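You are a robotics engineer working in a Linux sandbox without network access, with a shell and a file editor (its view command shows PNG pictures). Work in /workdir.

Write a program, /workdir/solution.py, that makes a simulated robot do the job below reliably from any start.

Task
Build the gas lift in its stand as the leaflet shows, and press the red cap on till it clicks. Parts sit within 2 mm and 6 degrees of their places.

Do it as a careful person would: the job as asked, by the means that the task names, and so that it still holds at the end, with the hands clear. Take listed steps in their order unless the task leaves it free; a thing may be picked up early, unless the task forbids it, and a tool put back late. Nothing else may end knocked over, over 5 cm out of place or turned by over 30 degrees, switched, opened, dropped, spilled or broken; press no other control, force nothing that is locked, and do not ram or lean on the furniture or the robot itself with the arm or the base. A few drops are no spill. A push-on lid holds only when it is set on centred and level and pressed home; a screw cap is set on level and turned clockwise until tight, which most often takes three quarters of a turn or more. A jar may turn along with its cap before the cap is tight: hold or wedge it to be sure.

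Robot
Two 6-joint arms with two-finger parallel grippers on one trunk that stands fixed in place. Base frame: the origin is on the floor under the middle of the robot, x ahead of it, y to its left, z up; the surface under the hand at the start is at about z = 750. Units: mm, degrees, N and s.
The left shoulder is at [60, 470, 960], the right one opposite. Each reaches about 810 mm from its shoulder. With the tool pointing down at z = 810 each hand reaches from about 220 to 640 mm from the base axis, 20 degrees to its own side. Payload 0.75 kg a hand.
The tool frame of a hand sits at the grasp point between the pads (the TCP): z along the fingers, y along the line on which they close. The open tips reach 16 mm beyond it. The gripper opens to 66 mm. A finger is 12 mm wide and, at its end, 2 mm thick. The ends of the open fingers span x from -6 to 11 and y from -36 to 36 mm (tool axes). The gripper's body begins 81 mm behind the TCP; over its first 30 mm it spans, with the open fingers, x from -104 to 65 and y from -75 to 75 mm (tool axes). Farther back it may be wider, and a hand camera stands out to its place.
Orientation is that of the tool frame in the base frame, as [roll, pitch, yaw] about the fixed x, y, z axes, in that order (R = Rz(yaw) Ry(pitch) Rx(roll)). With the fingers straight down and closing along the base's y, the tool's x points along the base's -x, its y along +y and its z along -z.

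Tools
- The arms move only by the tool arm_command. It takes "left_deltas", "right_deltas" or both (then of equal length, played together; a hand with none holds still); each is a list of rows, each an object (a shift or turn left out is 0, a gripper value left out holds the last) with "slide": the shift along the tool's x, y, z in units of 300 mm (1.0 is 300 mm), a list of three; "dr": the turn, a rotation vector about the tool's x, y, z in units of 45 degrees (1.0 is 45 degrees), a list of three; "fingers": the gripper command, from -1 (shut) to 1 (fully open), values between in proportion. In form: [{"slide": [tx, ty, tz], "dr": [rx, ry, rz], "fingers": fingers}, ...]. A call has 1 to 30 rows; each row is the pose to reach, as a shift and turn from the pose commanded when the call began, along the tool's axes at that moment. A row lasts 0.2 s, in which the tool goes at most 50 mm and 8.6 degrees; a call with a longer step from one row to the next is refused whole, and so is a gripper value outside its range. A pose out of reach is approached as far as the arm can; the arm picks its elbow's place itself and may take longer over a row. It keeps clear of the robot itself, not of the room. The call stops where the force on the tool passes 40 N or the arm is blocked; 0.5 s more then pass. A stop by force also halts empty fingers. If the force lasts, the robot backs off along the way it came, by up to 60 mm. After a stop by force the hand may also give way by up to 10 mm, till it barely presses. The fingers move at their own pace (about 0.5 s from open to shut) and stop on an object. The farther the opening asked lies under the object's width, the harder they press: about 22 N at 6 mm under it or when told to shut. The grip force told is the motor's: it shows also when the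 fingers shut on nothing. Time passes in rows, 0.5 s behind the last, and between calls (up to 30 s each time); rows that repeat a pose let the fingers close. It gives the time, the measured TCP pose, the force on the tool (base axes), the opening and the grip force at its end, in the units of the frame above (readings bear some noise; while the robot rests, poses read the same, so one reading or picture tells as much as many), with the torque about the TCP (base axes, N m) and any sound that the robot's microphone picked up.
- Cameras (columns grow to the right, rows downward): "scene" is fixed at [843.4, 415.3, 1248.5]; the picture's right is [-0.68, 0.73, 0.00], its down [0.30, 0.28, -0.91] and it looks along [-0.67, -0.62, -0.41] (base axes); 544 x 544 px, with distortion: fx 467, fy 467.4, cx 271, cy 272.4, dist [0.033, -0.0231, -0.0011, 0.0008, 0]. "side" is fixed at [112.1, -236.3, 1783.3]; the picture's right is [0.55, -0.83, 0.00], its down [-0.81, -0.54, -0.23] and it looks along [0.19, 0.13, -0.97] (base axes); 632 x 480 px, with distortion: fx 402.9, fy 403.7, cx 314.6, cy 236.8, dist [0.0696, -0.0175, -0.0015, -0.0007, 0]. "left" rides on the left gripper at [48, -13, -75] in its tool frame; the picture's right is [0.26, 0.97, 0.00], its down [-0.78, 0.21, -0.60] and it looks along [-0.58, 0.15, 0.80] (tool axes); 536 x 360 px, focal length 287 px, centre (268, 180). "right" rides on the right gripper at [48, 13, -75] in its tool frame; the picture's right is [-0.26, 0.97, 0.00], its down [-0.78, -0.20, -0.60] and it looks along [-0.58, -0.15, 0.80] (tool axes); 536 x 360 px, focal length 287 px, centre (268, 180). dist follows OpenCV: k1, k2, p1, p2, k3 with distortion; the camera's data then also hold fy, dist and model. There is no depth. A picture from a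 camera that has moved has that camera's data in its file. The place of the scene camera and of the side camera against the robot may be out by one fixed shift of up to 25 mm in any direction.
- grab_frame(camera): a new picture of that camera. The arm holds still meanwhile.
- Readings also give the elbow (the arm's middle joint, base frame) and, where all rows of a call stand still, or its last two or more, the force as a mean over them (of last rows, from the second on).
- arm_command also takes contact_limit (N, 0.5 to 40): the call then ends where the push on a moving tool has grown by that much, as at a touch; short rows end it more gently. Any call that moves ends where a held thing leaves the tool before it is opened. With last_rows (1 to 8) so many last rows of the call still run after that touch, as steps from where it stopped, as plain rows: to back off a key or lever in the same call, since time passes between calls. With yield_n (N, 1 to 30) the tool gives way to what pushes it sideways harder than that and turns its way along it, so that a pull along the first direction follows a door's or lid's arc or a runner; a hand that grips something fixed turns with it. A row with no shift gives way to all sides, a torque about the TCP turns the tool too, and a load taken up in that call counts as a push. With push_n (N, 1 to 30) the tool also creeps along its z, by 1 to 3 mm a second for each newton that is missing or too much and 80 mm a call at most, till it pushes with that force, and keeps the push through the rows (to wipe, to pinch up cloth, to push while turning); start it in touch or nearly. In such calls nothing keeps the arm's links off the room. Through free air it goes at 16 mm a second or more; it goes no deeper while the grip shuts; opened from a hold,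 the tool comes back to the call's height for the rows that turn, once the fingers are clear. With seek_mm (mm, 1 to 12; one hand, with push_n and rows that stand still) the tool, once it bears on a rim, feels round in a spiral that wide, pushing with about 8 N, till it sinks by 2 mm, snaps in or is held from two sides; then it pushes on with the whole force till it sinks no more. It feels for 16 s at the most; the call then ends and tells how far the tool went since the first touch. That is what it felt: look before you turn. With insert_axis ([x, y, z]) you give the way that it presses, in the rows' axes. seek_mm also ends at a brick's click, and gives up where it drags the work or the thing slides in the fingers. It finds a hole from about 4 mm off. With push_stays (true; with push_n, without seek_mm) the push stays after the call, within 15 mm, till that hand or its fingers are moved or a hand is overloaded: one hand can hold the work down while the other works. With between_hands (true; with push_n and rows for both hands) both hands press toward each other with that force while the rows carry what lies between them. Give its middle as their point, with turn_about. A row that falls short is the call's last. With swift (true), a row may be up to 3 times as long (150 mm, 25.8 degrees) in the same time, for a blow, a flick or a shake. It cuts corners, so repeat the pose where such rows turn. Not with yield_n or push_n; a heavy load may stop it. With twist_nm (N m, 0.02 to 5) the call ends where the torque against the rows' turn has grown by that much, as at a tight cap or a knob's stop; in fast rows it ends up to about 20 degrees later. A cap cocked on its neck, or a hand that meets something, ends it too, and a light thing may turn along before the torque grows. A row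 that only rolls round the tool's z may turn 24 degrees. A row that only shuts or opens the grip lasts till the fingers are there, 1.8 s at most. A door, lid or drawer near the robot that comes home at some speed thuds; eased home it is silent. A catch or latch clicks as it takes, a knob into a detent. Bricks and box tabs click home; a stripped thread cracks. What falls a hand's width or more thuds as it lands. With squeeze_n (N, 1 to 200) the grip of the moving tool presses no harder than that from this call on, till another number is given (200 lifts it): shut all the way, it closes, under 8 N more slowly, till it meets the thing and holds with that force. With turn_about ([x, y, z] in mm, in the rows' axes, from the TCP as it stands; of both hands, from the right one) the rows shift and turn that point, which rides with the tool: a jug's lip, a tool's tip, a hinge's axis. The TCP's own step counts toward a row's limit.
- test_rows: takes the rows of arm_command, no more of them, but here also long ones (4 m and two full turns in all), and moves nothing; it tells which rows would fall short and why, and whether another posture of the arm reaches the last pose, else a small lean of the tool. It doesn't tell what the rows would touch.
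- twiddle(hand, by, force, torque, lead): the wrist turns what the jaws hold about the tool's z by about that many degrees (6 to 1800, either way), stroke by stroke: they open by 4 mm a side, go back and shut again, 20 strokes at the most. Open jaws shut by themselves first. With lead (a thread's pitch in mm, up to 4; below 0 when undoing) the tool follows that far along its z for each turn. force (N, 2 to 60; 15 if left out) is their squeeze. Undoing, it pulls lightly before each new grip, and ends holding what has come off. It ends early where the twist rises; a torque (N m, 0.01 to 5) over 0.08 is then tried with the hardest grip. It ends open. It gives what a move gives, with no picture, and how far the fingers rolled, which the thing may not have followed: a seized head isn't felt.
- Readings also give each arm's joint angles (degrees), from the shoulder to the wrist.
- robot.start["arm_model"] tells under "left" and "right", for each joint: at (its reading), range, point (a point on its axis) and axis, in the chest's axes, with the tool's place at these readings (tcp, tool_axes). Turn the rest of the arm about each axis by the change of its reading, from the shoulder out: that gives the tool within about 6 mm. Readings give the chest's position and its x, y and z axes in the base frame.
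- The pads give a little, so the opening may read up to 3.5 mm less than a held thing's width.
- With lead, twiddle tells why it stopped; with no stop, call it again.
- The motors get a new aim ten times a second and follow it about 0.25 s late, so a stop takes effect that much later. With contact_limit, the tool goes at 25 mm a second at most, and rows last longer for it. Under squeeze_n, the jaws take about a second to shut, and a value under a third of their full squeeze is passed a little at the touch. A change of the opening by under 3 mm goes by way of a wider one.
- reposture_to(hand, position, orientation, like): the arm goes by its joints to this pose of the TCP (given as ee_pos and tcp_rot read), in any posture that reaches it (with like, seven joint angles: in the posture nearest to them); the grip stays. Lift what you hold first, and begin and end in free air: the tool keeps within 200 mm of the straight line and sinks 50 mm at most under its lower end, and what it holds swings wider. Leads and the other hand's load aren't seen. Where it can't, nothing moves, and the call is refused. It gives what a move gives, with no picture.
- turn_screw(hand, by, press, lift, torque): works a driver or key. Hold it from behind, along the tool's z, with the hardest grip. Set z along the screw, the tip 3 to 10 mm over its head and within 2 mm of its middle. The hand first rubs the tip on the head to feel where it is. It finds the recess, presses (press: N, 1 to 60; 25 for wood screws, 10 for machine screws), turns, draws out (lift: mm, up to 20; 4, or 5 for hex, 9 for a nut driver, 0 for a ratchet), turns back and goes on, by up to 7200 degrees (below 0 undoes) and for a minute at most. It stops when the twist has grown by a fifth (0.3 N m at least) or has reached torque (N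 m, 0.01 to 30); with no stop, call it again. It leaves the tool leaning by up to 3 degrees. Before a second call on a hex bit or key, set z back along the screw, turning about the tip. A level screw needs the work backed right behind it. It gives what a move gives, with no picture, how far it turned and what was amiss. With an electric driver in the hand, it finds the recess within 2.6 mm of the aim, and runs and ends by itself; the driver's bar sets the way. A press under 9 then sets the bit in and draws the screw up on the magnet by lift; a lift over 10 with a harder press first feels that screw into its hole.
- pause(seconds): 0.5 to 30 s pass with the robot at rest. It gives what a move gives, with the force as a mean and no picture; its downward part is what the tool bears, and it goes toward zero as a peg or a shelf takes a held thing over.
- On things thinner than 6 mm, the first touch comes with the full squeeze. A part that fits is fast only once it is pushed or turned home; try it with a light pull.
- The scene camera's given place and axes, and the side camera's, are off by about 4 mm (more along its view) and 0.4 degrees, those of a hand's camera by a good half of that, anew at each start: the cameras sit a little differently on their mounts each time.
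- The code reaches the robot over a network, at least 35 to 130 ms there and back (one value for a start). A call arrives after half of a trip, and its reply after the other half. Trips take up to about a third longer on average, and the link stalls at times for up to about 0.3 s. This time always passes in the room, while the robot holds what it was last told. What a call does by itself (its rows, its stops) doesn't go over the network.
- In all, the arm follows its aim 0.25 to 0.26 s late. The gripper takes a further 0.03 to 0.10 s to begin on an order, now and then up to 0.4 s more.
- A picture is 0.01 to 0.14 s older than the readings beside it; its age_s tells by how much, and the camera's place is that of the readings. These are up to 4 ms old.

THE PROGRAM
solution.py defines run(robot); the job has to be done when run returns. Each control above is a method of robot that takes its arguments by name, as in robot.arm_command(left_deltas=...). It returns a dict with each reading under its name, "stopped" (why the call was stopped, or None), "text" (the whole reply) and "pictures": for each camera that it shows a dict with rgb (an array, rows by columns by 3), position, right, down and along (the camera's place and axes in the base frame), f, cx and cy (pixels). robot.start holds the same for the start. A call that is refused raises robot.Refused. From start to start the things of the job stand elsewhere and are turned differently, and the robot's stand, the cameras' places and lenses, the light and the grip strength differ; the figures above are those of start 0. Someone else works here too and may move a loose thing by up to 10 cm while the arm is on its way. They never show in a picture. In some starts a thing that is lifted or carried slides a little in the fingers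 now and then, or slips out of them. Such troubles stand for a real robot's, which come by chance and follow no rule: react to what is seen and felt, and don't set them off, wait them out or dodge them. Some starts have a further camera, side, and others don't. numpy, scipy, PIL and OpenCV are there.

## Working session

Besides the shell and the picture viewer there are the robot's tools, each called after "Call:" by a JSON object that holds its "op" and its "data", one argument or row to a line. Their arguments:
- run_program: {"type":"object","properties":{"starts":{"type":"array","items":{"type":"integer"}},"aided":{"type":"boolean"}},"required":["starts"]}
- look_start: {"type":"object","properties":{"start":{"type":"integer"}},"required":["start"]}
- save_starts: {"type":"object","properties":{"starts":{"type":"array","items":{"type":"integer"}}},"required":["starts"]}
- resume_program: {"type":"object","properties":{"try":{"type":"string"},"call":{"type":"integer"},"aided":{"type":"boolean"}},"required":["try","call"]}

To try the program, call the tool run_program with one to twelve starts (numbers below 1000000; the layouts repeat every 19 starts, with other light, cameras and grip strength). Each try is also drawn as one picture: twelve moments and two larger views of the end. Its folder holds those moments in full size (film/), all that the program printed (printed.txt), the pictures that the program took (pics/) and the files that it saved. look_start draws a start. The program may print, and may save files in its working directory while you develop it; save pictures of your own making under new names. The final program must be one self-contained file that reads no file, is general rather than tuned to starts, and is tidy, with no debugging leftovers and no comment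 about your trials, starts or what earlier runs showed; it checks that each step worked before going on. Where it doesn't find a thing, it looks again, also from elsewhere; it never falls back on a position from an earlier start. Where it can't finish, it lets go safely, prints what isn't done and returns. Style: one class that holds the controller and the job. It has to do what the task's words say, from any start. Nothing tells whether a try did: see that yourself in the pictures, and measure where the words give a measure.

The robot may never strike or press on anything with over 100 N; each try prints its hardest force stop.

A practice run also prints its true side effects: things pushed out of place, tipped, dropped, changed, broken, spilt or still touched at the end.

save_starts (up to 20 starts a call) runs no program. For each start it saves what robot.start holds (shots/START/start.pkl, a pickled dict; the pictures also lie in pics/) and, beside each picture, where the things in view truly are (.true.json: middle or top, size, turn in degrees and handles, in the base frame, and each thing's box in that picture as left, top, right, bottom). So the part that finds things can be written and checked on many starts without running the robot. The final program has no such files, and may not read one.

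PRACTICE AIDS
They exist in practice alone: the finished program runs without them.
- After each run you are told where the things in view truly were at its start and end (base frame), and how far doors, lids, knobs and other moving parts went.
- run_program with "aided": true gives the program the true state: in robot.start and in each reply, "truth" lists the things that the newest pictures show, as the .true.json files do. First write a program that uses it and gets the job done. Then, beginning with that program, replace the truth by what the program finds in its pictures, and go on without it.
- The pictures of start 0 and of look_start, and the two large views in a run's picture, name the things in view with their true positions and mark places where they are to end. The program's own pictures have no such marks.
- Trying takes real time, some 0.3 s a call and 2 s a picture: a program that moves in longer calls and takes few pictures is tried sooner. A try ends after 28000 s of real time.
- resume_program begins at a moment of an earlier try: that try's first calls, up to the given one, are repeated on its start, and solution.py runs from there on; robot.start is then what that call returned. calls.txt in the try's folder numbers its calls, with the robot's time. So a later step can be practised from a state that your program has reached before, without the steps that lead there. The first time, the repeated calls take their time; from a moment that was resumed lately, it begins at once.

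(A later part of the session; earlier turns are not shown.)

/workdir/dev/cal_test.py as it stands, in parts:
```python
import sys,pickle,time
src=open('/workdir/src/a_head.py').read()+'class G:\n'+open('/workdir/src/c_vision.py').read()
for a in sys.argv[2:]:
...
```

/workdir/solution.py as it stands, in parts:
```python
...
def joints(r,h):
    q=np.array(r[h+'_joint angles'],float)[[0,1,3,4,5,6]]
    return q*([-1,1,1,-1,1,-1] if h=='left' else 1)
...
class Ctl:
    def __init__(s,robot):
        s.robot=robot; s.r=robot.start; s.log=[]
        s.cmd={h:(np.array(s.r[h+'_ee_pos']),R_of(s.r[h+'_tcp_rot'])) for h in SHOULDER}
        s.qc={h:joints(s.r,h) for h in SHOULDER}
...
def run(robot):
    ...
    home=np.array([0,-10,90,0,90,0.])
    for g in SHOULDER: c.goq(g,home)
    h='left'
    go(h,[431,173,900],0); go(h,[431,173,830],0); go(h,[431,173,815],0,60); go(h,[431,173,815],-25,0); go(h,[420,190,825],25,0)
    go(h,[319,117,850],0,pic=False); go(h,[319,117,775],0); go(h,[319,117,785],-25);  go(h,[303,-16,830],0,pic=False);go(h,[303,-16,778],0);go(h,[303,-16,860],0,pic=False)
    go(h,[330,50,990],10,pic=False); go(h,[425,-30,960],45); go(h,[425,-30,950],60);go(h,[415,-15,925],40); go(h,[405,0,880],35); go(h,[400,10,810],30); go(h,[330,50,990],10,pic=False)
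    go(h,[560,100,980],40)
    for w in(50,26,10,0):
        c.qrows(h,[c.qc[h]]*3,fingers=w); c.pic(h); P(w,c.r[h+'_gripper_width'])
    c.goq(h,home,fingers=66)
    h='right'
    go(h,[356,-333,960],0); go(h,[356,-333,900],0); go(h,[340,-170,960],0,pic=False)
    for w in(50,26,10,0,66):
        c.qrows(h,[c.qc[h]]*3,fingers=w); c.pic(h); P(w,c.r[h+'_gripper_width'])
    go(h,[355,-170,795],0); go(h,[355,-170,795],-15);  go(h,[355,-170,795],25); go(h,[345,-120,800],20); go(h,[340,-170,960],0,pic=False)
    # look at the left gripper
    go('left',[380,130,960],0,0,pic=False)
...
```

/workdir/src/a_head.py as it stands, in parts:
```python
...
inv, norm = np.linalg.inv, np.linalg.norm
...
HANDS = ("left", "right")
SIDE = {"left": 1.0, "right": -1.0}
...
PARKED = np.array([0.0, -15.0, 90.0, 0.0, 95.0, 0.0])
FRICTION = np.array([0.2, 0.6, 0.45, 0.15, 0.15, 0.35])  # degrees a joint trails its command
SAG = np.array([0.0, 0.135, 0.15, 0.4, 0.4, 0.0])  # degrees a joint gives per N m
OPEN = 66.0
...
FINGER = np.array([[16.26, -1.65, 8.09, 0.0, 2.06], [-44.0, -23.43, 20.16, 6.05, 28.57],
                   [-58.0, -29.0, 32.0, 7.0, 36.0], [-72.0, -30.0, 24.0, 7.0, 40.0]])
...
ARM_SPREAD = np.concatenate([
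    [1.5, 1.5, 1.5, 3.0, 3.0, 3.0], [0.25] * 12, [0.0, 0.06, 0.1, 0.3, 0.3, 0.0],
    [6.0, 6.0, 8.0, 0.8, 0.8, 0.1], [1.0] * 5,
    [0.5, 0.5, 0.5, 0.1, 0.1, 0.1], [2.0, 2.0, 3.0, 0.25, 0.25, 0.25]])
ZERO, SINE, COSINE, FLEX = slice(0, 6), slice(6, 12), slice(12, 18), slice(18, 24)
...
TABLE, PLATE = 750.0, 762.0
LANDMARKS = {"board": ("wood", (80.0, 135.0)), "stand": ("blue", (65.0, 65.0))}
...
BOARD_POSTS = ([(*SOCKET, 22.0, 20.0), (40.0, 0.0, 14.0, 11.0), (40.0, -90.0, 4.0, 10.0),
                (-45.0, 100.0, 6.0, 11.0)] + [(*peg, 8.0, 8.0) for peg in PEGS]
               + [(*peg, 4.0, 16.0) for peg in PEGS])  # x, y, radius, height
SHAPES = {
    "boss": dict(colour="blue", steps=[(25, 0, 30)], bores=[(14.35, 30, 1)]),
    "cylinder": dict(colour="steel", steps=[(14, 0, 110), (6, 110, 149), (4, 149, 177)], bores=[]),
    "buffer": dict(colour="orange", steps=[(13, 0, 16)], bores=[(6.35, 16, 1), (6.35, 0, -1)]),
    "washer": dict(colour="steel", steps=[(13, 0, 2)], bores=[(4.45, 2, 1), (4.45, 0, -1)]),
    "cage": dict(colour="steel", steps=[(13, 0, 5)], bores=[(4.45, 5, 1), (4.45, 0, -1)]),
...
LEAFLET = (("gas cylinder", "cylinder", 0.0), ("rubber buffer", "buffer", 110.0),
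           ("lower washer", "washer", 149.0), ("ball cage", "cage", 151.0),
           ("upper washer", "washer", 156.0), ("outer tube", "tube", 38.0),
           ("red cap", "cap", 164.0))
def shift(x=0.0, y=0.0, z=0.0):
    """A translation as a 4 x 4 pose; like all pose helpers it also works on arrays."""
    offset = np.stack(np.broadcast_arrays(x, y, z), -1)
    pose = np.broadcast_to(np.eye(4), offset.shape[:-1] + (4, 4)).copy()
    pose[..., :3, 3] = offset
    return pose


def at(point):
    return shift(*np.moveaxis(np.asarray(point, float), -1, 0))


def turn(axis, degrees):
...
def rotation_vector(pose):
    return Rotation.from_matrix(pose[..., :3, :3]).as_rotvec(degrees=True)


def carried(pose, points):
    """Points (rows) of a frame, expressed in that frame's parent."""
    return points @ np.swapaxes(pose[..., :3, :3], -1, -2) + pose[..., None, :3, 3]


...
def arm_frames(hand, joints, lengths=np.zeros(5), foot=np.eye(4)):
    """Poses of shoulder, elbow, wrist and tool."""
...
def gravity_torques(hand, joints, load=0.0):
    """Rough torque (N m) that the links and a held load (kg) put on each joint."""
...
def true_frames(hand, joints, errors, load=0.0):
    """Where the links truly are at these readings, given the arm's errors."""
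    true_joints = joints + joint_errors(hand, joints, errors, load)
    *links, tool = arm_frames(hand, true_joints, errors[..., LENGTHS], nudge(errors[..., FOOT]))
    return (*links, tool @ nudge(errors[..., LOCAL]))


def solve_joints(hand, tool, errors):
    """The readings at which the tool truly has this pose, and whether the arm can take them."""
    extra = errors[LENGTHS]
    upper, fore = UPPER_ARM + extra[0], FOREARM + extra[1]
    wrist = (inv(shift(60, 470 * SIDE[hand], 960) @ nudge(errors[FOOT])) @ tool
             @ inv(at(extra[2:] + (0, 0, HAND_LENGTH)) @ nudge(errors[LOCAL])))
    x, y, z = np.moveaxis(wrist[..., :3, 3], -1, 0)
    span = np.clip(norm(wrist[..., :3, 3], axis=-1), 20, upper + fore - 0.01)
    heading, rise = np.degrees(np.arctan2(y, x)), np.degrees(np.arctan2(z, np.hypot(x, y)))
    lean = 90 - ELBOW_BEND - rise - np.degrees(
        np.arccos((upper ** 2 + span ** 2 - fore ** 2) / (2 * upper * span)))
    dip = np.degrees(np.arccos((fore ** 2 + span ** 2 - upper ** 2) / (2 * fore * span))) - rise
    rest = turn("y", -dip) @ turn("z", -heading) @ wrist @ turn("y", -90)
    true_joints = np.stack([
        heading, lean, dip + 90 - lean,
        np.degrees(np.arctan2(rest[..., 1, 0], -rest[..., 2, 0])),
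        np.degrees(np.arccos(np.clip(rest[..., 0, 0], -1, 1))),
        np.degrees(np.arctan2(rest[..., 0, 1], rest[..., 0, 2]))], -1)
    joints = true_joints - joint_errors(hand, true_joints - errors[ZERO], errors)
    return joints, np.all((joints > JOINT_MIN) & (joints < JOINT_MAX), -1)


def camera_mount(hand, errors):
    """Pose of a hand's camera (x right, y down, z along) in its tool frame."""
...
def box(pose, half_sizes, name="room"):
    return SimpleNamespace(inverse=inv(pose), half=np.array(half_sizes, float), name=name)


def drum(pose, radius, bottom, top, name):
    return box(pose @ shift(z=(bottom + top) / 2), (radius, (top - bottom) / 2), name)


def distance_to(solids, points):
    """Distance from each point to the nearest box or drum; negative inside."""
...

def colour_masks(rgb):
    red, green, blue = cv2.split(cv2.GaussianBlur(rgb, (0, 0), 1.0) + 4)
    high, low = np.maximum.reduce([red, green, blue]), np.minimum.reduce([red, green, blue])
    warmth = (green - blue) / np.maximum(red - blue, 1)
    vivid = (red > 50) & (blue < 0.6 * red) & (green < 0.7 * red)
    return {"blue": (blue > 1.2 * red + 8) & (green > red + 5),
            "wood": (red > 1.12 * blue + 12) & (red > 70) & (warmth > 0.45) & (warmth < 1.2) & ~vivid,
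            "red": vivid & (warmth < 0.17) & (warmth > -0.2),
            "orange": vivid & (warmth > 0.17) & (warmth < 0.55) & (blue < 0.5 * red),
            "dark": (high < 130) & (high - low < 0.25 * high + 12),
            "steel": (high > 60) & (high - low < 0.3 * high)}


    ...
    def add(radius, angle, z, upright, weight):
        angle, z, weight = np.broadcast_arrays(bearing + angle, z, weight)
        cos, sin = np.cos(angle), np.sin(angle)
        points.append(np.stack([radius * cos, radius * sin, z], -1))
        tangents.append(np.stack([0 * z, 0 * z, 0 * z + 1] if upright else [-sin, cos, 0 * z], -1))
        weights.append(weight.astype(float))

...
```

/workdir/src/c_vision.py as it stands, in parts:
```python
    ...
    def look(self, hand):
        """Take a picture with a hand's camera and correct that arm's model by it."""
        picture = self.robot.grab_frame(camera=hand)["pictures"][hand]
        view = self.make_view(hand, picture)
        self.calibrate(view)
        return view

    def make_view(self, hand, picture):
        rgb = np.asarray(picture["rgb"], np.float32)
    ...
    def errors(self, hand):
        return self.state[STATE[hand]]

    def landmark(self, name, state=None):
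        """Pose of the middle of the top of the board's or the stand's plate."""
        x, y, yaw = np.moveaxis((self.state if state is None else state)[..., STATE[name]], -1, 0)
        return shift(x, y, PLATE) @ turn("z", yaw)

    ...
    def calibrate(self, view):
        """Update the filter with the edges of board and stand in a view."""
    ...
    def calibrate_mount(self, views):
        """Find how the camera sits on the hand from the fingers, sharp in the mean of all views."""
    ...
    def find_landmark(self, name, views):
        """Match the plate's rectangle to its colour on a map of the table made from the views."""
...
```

View /workdir/start0/pics/000_scene.png

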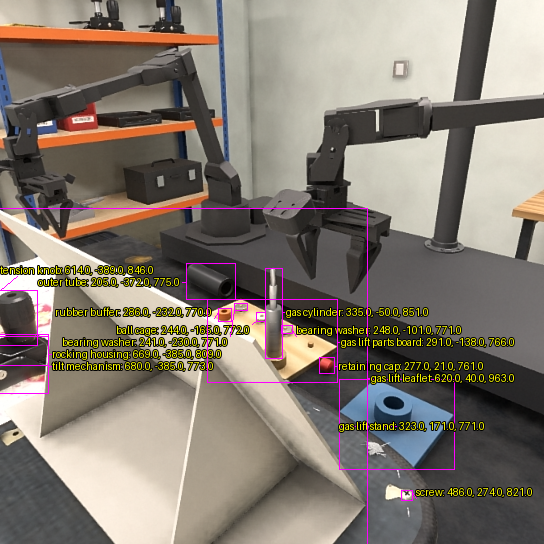

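View /workdir/start0/pics/000_side.png

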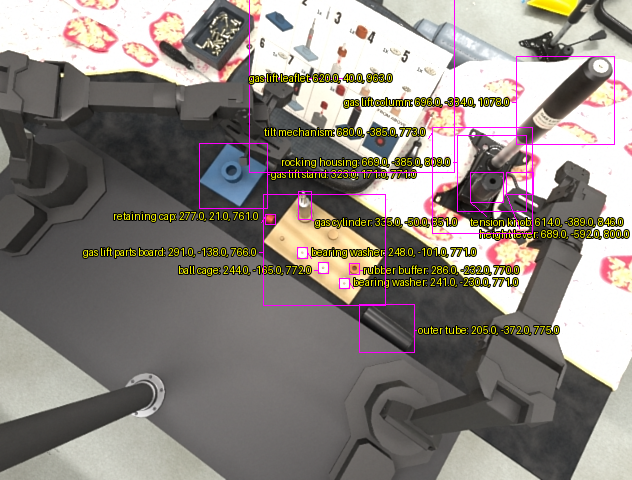

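```bash
cd /workdir; cat > src/b_motion.py <<'EOF'

class Trouble(Exception):
    """A step that didn't work."""


class GasLiftBuilder:
    """The controller and the job."""

    def __init__(self, robot):
        self.robot = robot
        self.random = np.random.default_rng(0)
        self.covariance = np.diag(np.concatenate([ARM_SPREAD, ARM_SPREAD, [30, 30, 8] * 2]) ** 2)
        self.state = np.zeros(len(self.covariance))
        self.found, self.mounted, self.adrift, self.views = set(), set(), set(HANDS), []
        self.parts = [SimpleNamespace(name=name, kind=kind, shape=SHAPES[kind], seat=seat, pose=None,
                                      hand=None, grip=None, fitted=False)
                      for name, kind, seat in LEAFLET]
        self.surveyed = False
        self.reply, self.joints = None, {}
        self.read(robot.start)
        self.command, self.faded_at = dict(self.joints), dict(self.joints)

    # ---------------------------------------------------------------- readings and motion

    def read(self, reply):
        self.reply = reply
        for hand in HANDS:
            roll, pitch, yaw = reply[hand + "_tcp_rot"]
            tool = at(reply[hand + "_ee_pos"]) @ turn("z", yaw) @ turn("y", pitch) @ turn("x", roll)
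            self.joints[hand] = solve_joints(hand, tool, 0 * ARM_SPREAD)[0]

    def opening(self, hand):
        return self.reply[hand + "_gripper_width"]

    def held(self, hand):
        return next((part for part in self.parts if part.hand == hand), None)

    def load(self, hand):
        return self.held(hand).shape["mass"] if self.held(hand) else 0.0

    def tool(self, hand):
        """Where the tool truly is."""
        return true_frames(hand, self.joints[hand], self.errors(hand), self.load(hand))[3]

    def reach(self, hand, tool):
        return solve_joints(hand, tool, self.errors(hand), self.load(hand))

    def drive(self, hand, path, opening=None, **options):
        """Send joint commands as rows; gives the reason if the robot stopped on the way."""
        for first in range(0, len(path), 30):
            piece = np.array(path[first:first + 30])
            steps = inv(arm_frames(hand, self.command[hand])[3]) @ arm_frames(hand, piece)[3]
            grip = {} if opening is None else {"fingers": 2 * min(opening, OPEN) / OPEN - 1}
            rows = [{"slide": (step[:3, 3] / 300).tolist(),
                     "dr": (rotation_vector(step) / 45).tolist(), **grip} for step in steps]
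            self.read(self.robot.arm_command(**{hand + "_deltas": rows}, **options))
            self.command[hand] = piece[-1]
            if self.reply["stopped"] or "push_n" in options:
                self.command[hand] = self.joints[hand]
                self.adrift.add(hand)
                break
        return self.reply["stopped"]

    def set_fingers(self, hand, opening, **options):
        self.drive(hand, [self.command[hand]] * 3, opening, **options)

    def anchor_command(self, hand):
        """In free air, make the robot's commanded pose the one that rows are reckoned from."""
        tool = arm_frames(hand, self.command[hand])[3]
        angles = Rotation.from_matrix(tool[:3, :3]).as_euler("xyz", degrees=True)
        try:
            self.read(self.robot.reposture_to(hand=hand, position=tool[:3, 3].tolist(),
                                              orientation=angles.tolist(),
                                              like=list(self.reply[hand + "_joint angles"])))
            self.adrift.discard(hand)
        except self.robot.Refused:
            pass

    def glide(self, hand, start, end, pace):
        """Joint commands on a line, eased in and out, with rows of at most pace mm."""
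        for count in range(2, 400):
            share = np.interp(np.linspace(0, 1, count + 1), (0, 0.2, 0.8, 1), (0, 0.12, 0.88, 1))
            path = start + share[:, None] * (end - start)
            tools = arm_frames(hand, path)[3]
            steps = inv(tools[:-1]) @ tools[1:]
            if (norm(steps[:, :3, 3], axis=1).max() <= pace and np.abs(np.diff(path, axis=0)).max() < 12
                    and norm(rotation_vector(steps), axis=1).max() < 8.3):
                break
        return list(path[1:])

    def allowing_for_lag(self, hand, joints, coming_from):
        """The command at which soft joints come to rest at these angles."""
        return (joints - SAG * gravity_torques(hand, joints, self.load(hand))
                + FRICTION * np.clip((joints - coming_from) / 0.1, -1, 1))

    def travel(self, hand, goal, opening=None):
        """Go through free air to these joint angles."""
        stops = self.route(hand, self.joints[hand], goal)
        path = [self.command[hand]]
        for before, stop in zip(stops, stops[1:]):
            path += self.glide(hand, path[-1], self.allowing_for_lag(hand, stop, before),
                               25 if self.held(hand) else 40)
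        if self.drive(hand, path[1:] + path[-1:] * 2, opening):
            raise Trouble(f"the {hand} arm was stopped on its way: {self.reply['stopped']}")
        if hand in self.adrift or np.abs(self.joints[hand] - goal).max() > 2.5:
            self.anchor_command(hand)

    def park(self, hand):
        if np.abs(self.joints[hand] - PARKED).max() > 5:
            self.travel(hand, PARKED)

    # ---------------------------------------------------------------- the room and ways through it

    def pose_of(self, part):
        return self.tool(part.hand) @ part.grip if part.hand else part.pose

    def solids(self, held=False, without=()):
        """Boxes and drums for everything that is, or may be, in the way."""
        solids = [box(shift(400, 0, TABLE - 50), (900, 900, 50), "table"),
                  box(shift(0, 0, TABLE), (152, 900, 62)), drum(shift(0, 0, 0), 60, 0, 2000, "room")]
        solids += [drum(shift(60, 470 * side), 90, 0, 990, "room") for side in (-1, 1)]
        if "board" in self.found:
            board = self.landmark("board")
            solids.append(box(board @ shift(z=-6), (*LANDMARKS["board"][1], 6), "board"))
            solids += [drum(board @ shift(x, y), radius, 0, top, "post")
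                       for x, y, radius, top in BOARD_POSTS]
            behind = at(board[:3, 3])  # the seat with the leaflet on it, and the chair's mechanism
            solids += [box(behind @ shift(400, 220, 0), (300, 260, 70)),
                       box(behind @ shift(200, 175, 70) @ turn("y", 30) @ shift(100, 0, 155), (100, 240, 160)),
                       box(behind @ shift(570, -300, 0), (300, 300, 500))]
        if "stand" in self.found:
            stand = self.landmark("stand")
            solids += [box(stand @ shift(z=-6), (*LANDMARKS["stand"][1], 6), "stand"),
                       drum(stand, *SHAPES["boss"]["steps"][0], "boss")]
        for part in self.parts:
            if part.pose is not None and (held or not part.hand):
                solids += [drum(self.pose_of(part), *step, part.name) for step in part.shape["steps"]]
        if not self.surveyed and not held:
            solids += [box(shift(0, 0, TABLE), (900, 900, 200)),
                       box(shift(860, 0, TABLE), (300, 900, 360))]
        return [solid for solid in solids if solid.name not in without]

    def clearance(self, hand, joints, solids, opening=OPEN, part=None, grip=None):
        """Least distance of forearm, hand and a held part from the solids, for each posture."""
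        _, elbow, wrist, tool = true_frames(hand, joints, self.errors(hand))
        balls = hand_balls(hand, opening)
        shares = np.linspace(0, 1, 6)[:, None]
        centres = [carried(tool, balls[:, :3]),
                   elbow[..., None, :3, 3] * shares + wrist[..., None, :3, 3] * (1 - shares)]
        radii = [balls[:, 3], np.full(6, 40)]
        if part:
            balls = part_balls(part.shape)
            centres.append(carried(tool @ grip, balls[:, :3]))
            radii.append(balls[:, 3])
        return (distance_to(solids, np.concatenate(centres, -2)) - np.concatenate(radii)).min(-1)

    def route(self, hand, start, goal):
        """Postures from start to goal between which the arm can swing without a touch."""
        solids, part = self.solids(), self.held(hand)
        burden = (self.opening(hand), part, part.grip) if part else ()
        ends = np.array([start, goal])
        room = self.clearance(hand, ends, solids, *burden)
        tools = true_frames(hand, ends, self.errors(hand))[3]

        def is_free(one, other):
            path = np.linspace(one, other, int(np.abs(other - one) @ (0.7, 0.7, 0.5, 0.25, 0.25, 0.1)) + 2)
            places = true_frames(hand, path, self.errors(hand))[3][:, None, :3, 3]
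            needed = (room - 1.5 + 0.15 * norm(places - tools[:, :3, 3], axis=-1)).min(1)
            return np.all(self.clearance(hand, path, solids, *burden) > np.minimum(needed, 25))

        if is_free(start, goal):
            return [start, goal]
        for attempt in range(150):
            spread = min(3.0 * attempt, 90)
            offsets = self.random.uniform((-spread, -spread, 20), (spread / 2, spread, 60 + 2.5 * spread), (2, 3))
            vias, valid = self.reach(hand, at(offsets) @ tools)
            vias[~valid] = ends[~valid] - self.random.uniform(0, 30, (1, 1)) * (0, 1, 0, 0, 0, 0)
            stops = [start, *vias, goal]
            if attempt % 3 == 2:
                stops.insert(2, np.where((1, 0, 0, 1, 1, 1), vias.mean(0), PARKED))
            if all(is_free(*leg) for leg in zip(stops, stops[1:])):
                return stops
        raise Trouble(f"there is no free way for the {hand} arm")

    def viewpoints(self, hand, target, distance):
        """Postures in free air from which the hand's camera sees a point from about that far."""
        heading, tilt, roll, far = self.random.uniform(
            (-180, 0, -180, 0.85 * distance), (180, 60, 180, 1.25 * distance), (1500, 4)).T
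        tools = turn("z", heading) @ turn("y", 180 - tilt) @ turn("z", roll)
        mount = camera_mount(hand, self.errors(hand))
        sight = (tools @ mount)[:, :3, :3] @ (0, -0.15, 0.99)
        eyes = target - far[:, None] * sight
        tools[:, :3, 3] = eyes - tools[:, :3, :3] @ mount[:3, 3]
        joints, valid = self.reach(hand, tools)
        valid &= (sight[:, 2] < -0.55) & (joints[:, 4] > 25) & (np.abs(joints[:, 3]) < 70)
        joints, eyes = joints[valid], eyes[valid]
        rays = target + np.linspace(35 / distance, 1, 20)[:, None, None] * (eyes - target)
        good = ((self.clearance(hand, joints, self.solids()) > 30)
                & (distance_to(self.solids(held=True), rays).min(0) > 5))
        return joints[good], eyes[good]

    def look_at(self, hand, target, distance):
        """Picture a point from a posture that is near by, yet unlike the hand's last ones."""
        joints, _ = self.viewpoints(hand, np.array(target, float), distance)
        if not len(joints):
            return None
        earlier = [view.joints for view in self.views if view.hand == hand][-8:] + [self.joints[hand]]
        apart = norm((joints[:, None] - earlier) * (2, 2, 2, 1, 1, 0.7), axis=-1)
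        self.park(HANDS[hand == "left"])
        self.travel(hand, joints[np.argmax(np.minimum(apart.min(1), 80) - 0.3 * apart[:, -1])], OPEN)
        return self.look(hand)

EOF
python - <<'EOF'
import re
p='/workdir/src/a_head.py'; s=open(p).read()
s=s.replace("def solve_joints(hand, tool, errors):","def solve_joints(hand, tool, errors, load=0.0):").replace("true_joints - errors[ZERO], errors)","true_joints - errors[ZERO], errors, load)")
s=s.replace('''def colour_masks(rgb):''','''def hand_balls(hand, opening):
    """Balls (x, y, z, radius) that fill out the fingers, the gripper, its camera and the wrist."""
    balls = [(x, y, -96, 21) for x in (-12, 12) for y in (-58, -29, 0, 29, 58)]
    balls += [(55, -13 * SIDE[hand], -84, 16), (-60, 0, -135, 28), (-90, 0, -122, 28),
              (0, 0, -135, 40), (0, 0, -170, 40)]
    for z in (15, 8, 0, -10, -22, -36, -52, -68):
        back, front, inner, outer = (np.interp(-z, -FINGER[:, 0], row) for row in FINGER.T[1:])
        radius = (outer - inner) / 2
        balls += [(x, side * (opening / 2 + inner + radius), z, radius) for side in (-1, 1)
                  for x in np.linspace(back + 0.7 * radius, front - 0.7 * radius, 3)]
    return np.array(balls)


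def part_balls(shape):
    """Balls that fill out a part: along its axis where it is long, round its ends elsewhere."""
    balls = []
    for radius, bottom, top in shape["steps"]:
        balls += [(0, 0, z, radius) for z in np.arange(bottom + radius, top - radius, 12)]
        balls += [((radius - 1) * np.cos(angle), (radius - 1) * np.sin(angle), z, 1)
                  for angle in np.arange(8) * np.pi / 4 for z in {bottom + 1, top - 1}]
    return np.array(balls)


def colour_masks(rgb):''')
s=s.replace('''"cylinder": dict(colour="steel", steps=[(14, 0, 110), (6, 110, 149), (4, 149, 177)], bores=[]),''','''"cylinder": dict(colour="steel", mass=0.3, steps=[(14, 0, 110), (6, 110, 149), (4, 149, 177)],
                     bores=[]),''')
for k,m in(("buffer",0),("washer",0),("cage",0),("tube",0.2),("cap",0)):
    s=re.sub(r'("%s": dict\(colour="\w+", )'%k,r'\1mass=%s, '%m,s)
open(p,'w').write(s)
p='/workdir/src/c_vision.py'; s=open(p).read()
s=s.replace('''        self.calibrate(view)
        return view
''','''        self.calibrate(view)
        self.views = self.views[-39:] + [view]
        return view
''',1)
open(p,'w').write(s)
EOF
cat > src/f_job.py <<'EOF'
    # ---------------------------------------------------------------- the job

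    def survey(self):
        """Find board and stand, and calibrate both arms on them."""
        for hand in HANDS:
            self.park(hand)
        for hand in HANDS:
            for x, y in ((300, 320), (450, 250), (290, 150), (440, 60), (330, -40), (400, -130)):
                self.look_at(hand, (x, y * SIDE[hand], TABLE), 370)
        for name in LANDMARKS:
            self.find_landmark(name, self.views)
        for view in self.views * 2:
            if not view.anchored:
                self.calibrate(view)
        for hand in HANDS:
            self.calibrate_mount([view for view in self.views if view.hand == hand])
        for hand in HANDS[::-1]:
            for name in [*LANDMARKS] * 2:
                self.look_at(hand, self.landmark(name)[:3, 3], 320)

EOF
cat > dev/harness.py <<'EOF'

# ======== development only
import pickle, time, traceback, os
np.set_printoptions(suppress=True,precision=2,linewidth=200)
_f=None
def P(*a):
    global _f
    if _f is None: _f=open('out.txt','w')
    print(*a,file=_f,flush=True)
def strip(r):
    r=dict(r)
    if 'pictures' in r: r['pictures']={k:{a:b for a,b in v.items() if a!='rgb'} for k,v in r['pictures'].items()}
    return r
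class Recorder:
    def __init__(s,robot):
        s.robot=robot; s.start=robot.start; s.Refused=robot.Refused; s.log=[('start',{},strip(robot.start))]; s.truth={}; s.npic=0; s.note(robot.start)
    def note(s,r):
        s.fresh=r.get('truth') or []
        for t in s.fresh: s.truth[t['name']]=t
    def __getattr__(s,name):
        def call(**kw):
            try: r=getattr(s.robot,name)(**kw)
            except s.Refused as e:
                s.log.append((name,kw,str(e))); P('REFUSED',name,e); raise
            s.log.append((name,kw,strip(r)))
            if name=='grab_frame': s.npic+=1; s.note(r)
            if r.get('stopped'): P('  #%d STOPPED'%(len(s.log)-1),r['stopped'])
            return r
        return call
    def save(s): pickle.dump(s.log,open('log.pkl','wb'))
def run(robot):
    rec=Recorder(robot)
    try: main(rec)
    except Exception: P(traceback.format_exc()); print(traceback.format_exc()[-600:])
    finally: rec.save()
EOF
cat > build.py <<'EOF'
import sys,glob
src=''.join(open(f).read() for f in sorted(glob.glob('/workdir/src/*.py')))
if len(sys.argv)>1: src+=open('/workdir/dev/harness.py').read()+''.join(open(f).read() for f in sys.argv[1:])
open('/workdir/solution.py','w').write(src); compile(src,'solution.py','exec'); print(src.count('\n'),'lines')
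EOF
cat > dev/e10.py <<'EOF'
def main(rec):
    g=GasLiftBuilder(rec); t=time.process_time()
    g.survey()
    P(time.process_time()-t,g.reply['time_s'],g.state[94:],[int(v.anchored) for v in g.views],g.mounted)
    for v in g.views: P(v.hand,v.joints,v.camera[:3,3])
EOF
python build.py dev/e10.py
```

```text
787 lines
```

Call:
{"op": "run_program", "data": {
  "starts": [0],
  "aided": true
}}

```text
start 0: the program ran to its end; ended at 101 s after 47 calls; force stops 0; side effects: none; picture: runs/008_start0/film.png
truly, at the start (base frame, mm): gas lift stand middle [323.0, 171.0, 771.0], turned -89.0 degrees; gas cylinder middle [335.0, -50.0, 851.0], turned -93.0 degrees; rubber buffer middle [286.0, -232.0, 770.0], turned -16.0 degrees; bearing washer middle [248.0, -101.0, 771.0], turned -93.0 degrees; ball cage middle [244.0, -165.0, 772.0], turned -93.0 degrees; bearing washer middle [241.0, -230.0, 771.0], turned -93.0 degrees; outer tube middle [205.0, -372.0, 775.0], turned -3.0 degrees; retaining cap middle [277.0, 21.0, 761.0], turned 5.0 degrees; tension knob middle [614.0, -389.0, 846.0], turned to 720.0 degrees (shut 0.0, open 2160.0); rocking housing middle [669.0, -385.0, 809.0], turned to -0.0 degrees (shut 0.0, open 12.0); gas lift column middle [696.0, -384.0, 1078.0], slid to 100.0 (shut 0.0, open 100.0); gas lift leaflet middle [620.0, 40.0, 963.0], turned -90.0 degrees; height lever middle [689.0, -592.0, 800.0], turned to -0.0 degrees (shut 0.0, open 10.0); tilt mechanism middle [680.0, -385.0, 773.0], turned -86.0 degrees; screw middle [486.0, 274.0, 821.0], turned -90.0 degrees; gas lift parts board middle [291.0, -138.0, 766.0], turned -93.0 degrees
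truly, at the end (base frame, mm): gas lift stand middle [323.0, 171.0, 771.0], turned -89.0 degrees; gas cylinder middle [335.0, -50.0, 851.0], turned -93.0 degrees; rubber buffer middle [286.0, -232.0, 770.0], turned -16.0 degrees; bearing washer middle [248.0, -101.0, 771.0], turned -93.0 degrees; ball cage middle [244.0, -165.0, 772.0], turned -93.0 degrees; bearing washer middle [241.0, -230.0, 771.0], turned -93.0 degrees; outer tube middle [205.0, -372.0, 775.0], turned -3.0 degrees; retaining cap middle [277.0, 21.0, 761.0], turned 5.0 degrees; screw middle [486.0, 274.0, 821.0], turned -90.0 degrees; gas lift column middle [696.0, -384.0, 1078.0], slid to 100.0 (shut 0.0, open 100.0); gas lift leaflet middle [620.0, 40.0, 963.0], turned -90.0 degrees; gas lift parts board middle [291.0, -138.0, 766.0], turned -93.0 degrees; tension knob middle [614.0, -389.0, 846.0], turned to 720.0 degrees (shut 0.0, open 2160.0)
truly, parts that move: tension knob turns from 0 (shut) to 2160 (open) degrees: 720 at the start, 720 to 720 on the way, 720 at the end; rocking housing turns from 0 (shut) to 12 (open) degrees: -0 at the start, -0 to -0 on the way, -0 at the end; gas lift column slides from 0 (shut) to 100 (open) mm: 100 at the start, 100 to 100 on the way, 100 at the end; height lever turns from 0 (shut) to 10 (open) degrees: -0 at the start, -0 to -0 on the way, -0 at the end
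```

```bash
cd /workdir; cat runs/008_start0/out.txt; ls runs/008_start0/pics | head -50; cat mont.py; python mont.py my/a.png 4 0.7 $(ls runs/008_start0/pics/*.png | grep -v /000_)
```

```text
2.753972947 100.5 [ 291.52 -136.97   -2.46  323.06  176.02    1.48] [1, 1, 1, 1, 1, 1, 1, 1, 1, 1, 1, 1, 1, 1, 1, 1, 1, 1, 1, 1] {'left', 'right'}
left [ -3.51   6.33  87.99 -32.13 100.28 -82.59] [ 426.28  346.97 1150.72]
left [-39.54  12.05  85.17  -5.35  79.63 -76.09] [ 352.19  159.45 1084.94]
left [-45.04 -14.84 112.92 -24.89  68.61 -72.89] [ 213.06  183.64 1138.19]
left [ -64.35   -2.01  108.53   13.42   37.51 -130.74] [ 239.26   70.95 1098.21]
left [-71.29   3.17  96.38   3.69  72.09 -11.72] [ 156.16  142.36 1080.49]
left [-52.05  20.88  70.62  -7.53  79.84  29.35] [ 327.85  130.61 1079.1 ]
right [   5.22  -10.1    97.92   -3.98   96.58 -110.38] [ 367.33 -510.18 1147.75]
right [12.08  3.51 98.06 18.45 87.74 -9.9 ] [ 348.26 -372.37 1083.67]
right [ 41.8  -16.94 110.39   2.46  88.75 -40.19] [ 238.38 -343.19 1120.37]
right [ 32.44 -10.57 119.65  42.37  52.48  32.86] [ 269.23 -215.79 1091.14]
right [ 25.71  -3.64 118.3   57.55  39.95 143.15] [ 425.24 -244.54 1076.13]
right [ 43.23  12.63  93.65  52.68  37.91 101.33] [ 388.65  -62.17 1124.12]
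right [49.21 13.69 74.64 20.33 97.9  63.27] [ 257.78 -113.39 1149.4 ]
right [69.74 32.28 55.92 12.73 71.91 57.48] [ 173.82   56.68 1082.15]
right [ 58.91  38.41  40.29  -0.64 100.48 156.39] [ 351.07   24.67 1093.61]
right [ 58.53  44.42  29.54   9.37 102.78 -29.34] [ 315.82  -44.87 1089.09]
left [-52.32   9.57  98.44 -46.51  56.81 -31.81] [ 225.35   79.74 1090.08]
left [-35.17 -12.33 109.53  -1.4   84.9   49.77] [ 279.51  356.98 1100.97]
left [-74.03  22.57  75.57  24.71  51.02 132.49] [ 291.31  -36.55 1106.64]
left [-72.57  -3.07 103.17  33.59  67.97 145.86] [ 271.3   119.32 1132.47]
000_left.json
000_left.png
000_right.json
000_right.png
000_scene.json
000_scene.png
000_side.json
000_side.png
008_left.json
008_left.png
010_left.json
010_left.png
013_left.json
013_left.png
015_left.json
015_left.png
018_left.json
018_left.png
020_left.json
020_left.png
024_right.json
024_right.png
027_right.json
027_right.png
029_right.json
029_right.png
032_right.json
032_right.png
035_right.json
035_right.png
037_right.json
037_right.png
040_right.json
040_right.png
042_right.json
042_right.png
045_right.json
045_right.png
049_right.json
049_right.png
053_left.json
053_left.png
056_left.json
056_left.png
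059_left.json
059_left.png
061_left.json
061_left.png
import sys,cv2,numpy as np,os
# usage: mont.py out cols scale [rot] files...
out,cols,sc=sys.argv[1],int(sys.argv[2]),float(sys.argv[3]); fs=sys.argv[4:]
rot=False
if fs[0]=='rot': rot=True; fs=fs[1:]
ims=[]
for f in fs:
    im=cv2.imread(f)
    if rot: im=im[::-1,::-1].copy()
    im=cv2.resize(im,None,fx=sc,fy=sc,interpolation=cv2.INTER_CUBIC if sc>1 else cv2.INTER_AREA)
    cv2.putText(im,os.path.basename(f)[:-4],(3,14),0,0.5,(0,255,0),1)
    ims.append(im)
H=max(i.shape[0] for i in ims); W=max(i.shape[1] for i in ims)
ims=[cv2.copyMakeBorder(i,0,H-i.shape[0],0,W-i.shape[1],0) for i in ims]
while len(ims)%cols: ims.append(np.zeros_like(ims[0]))
cv2.imwrite(out,np.vstack([np.hstack(ims[i:i+cols]) for i in range(0,len(ims),cols)]))
```

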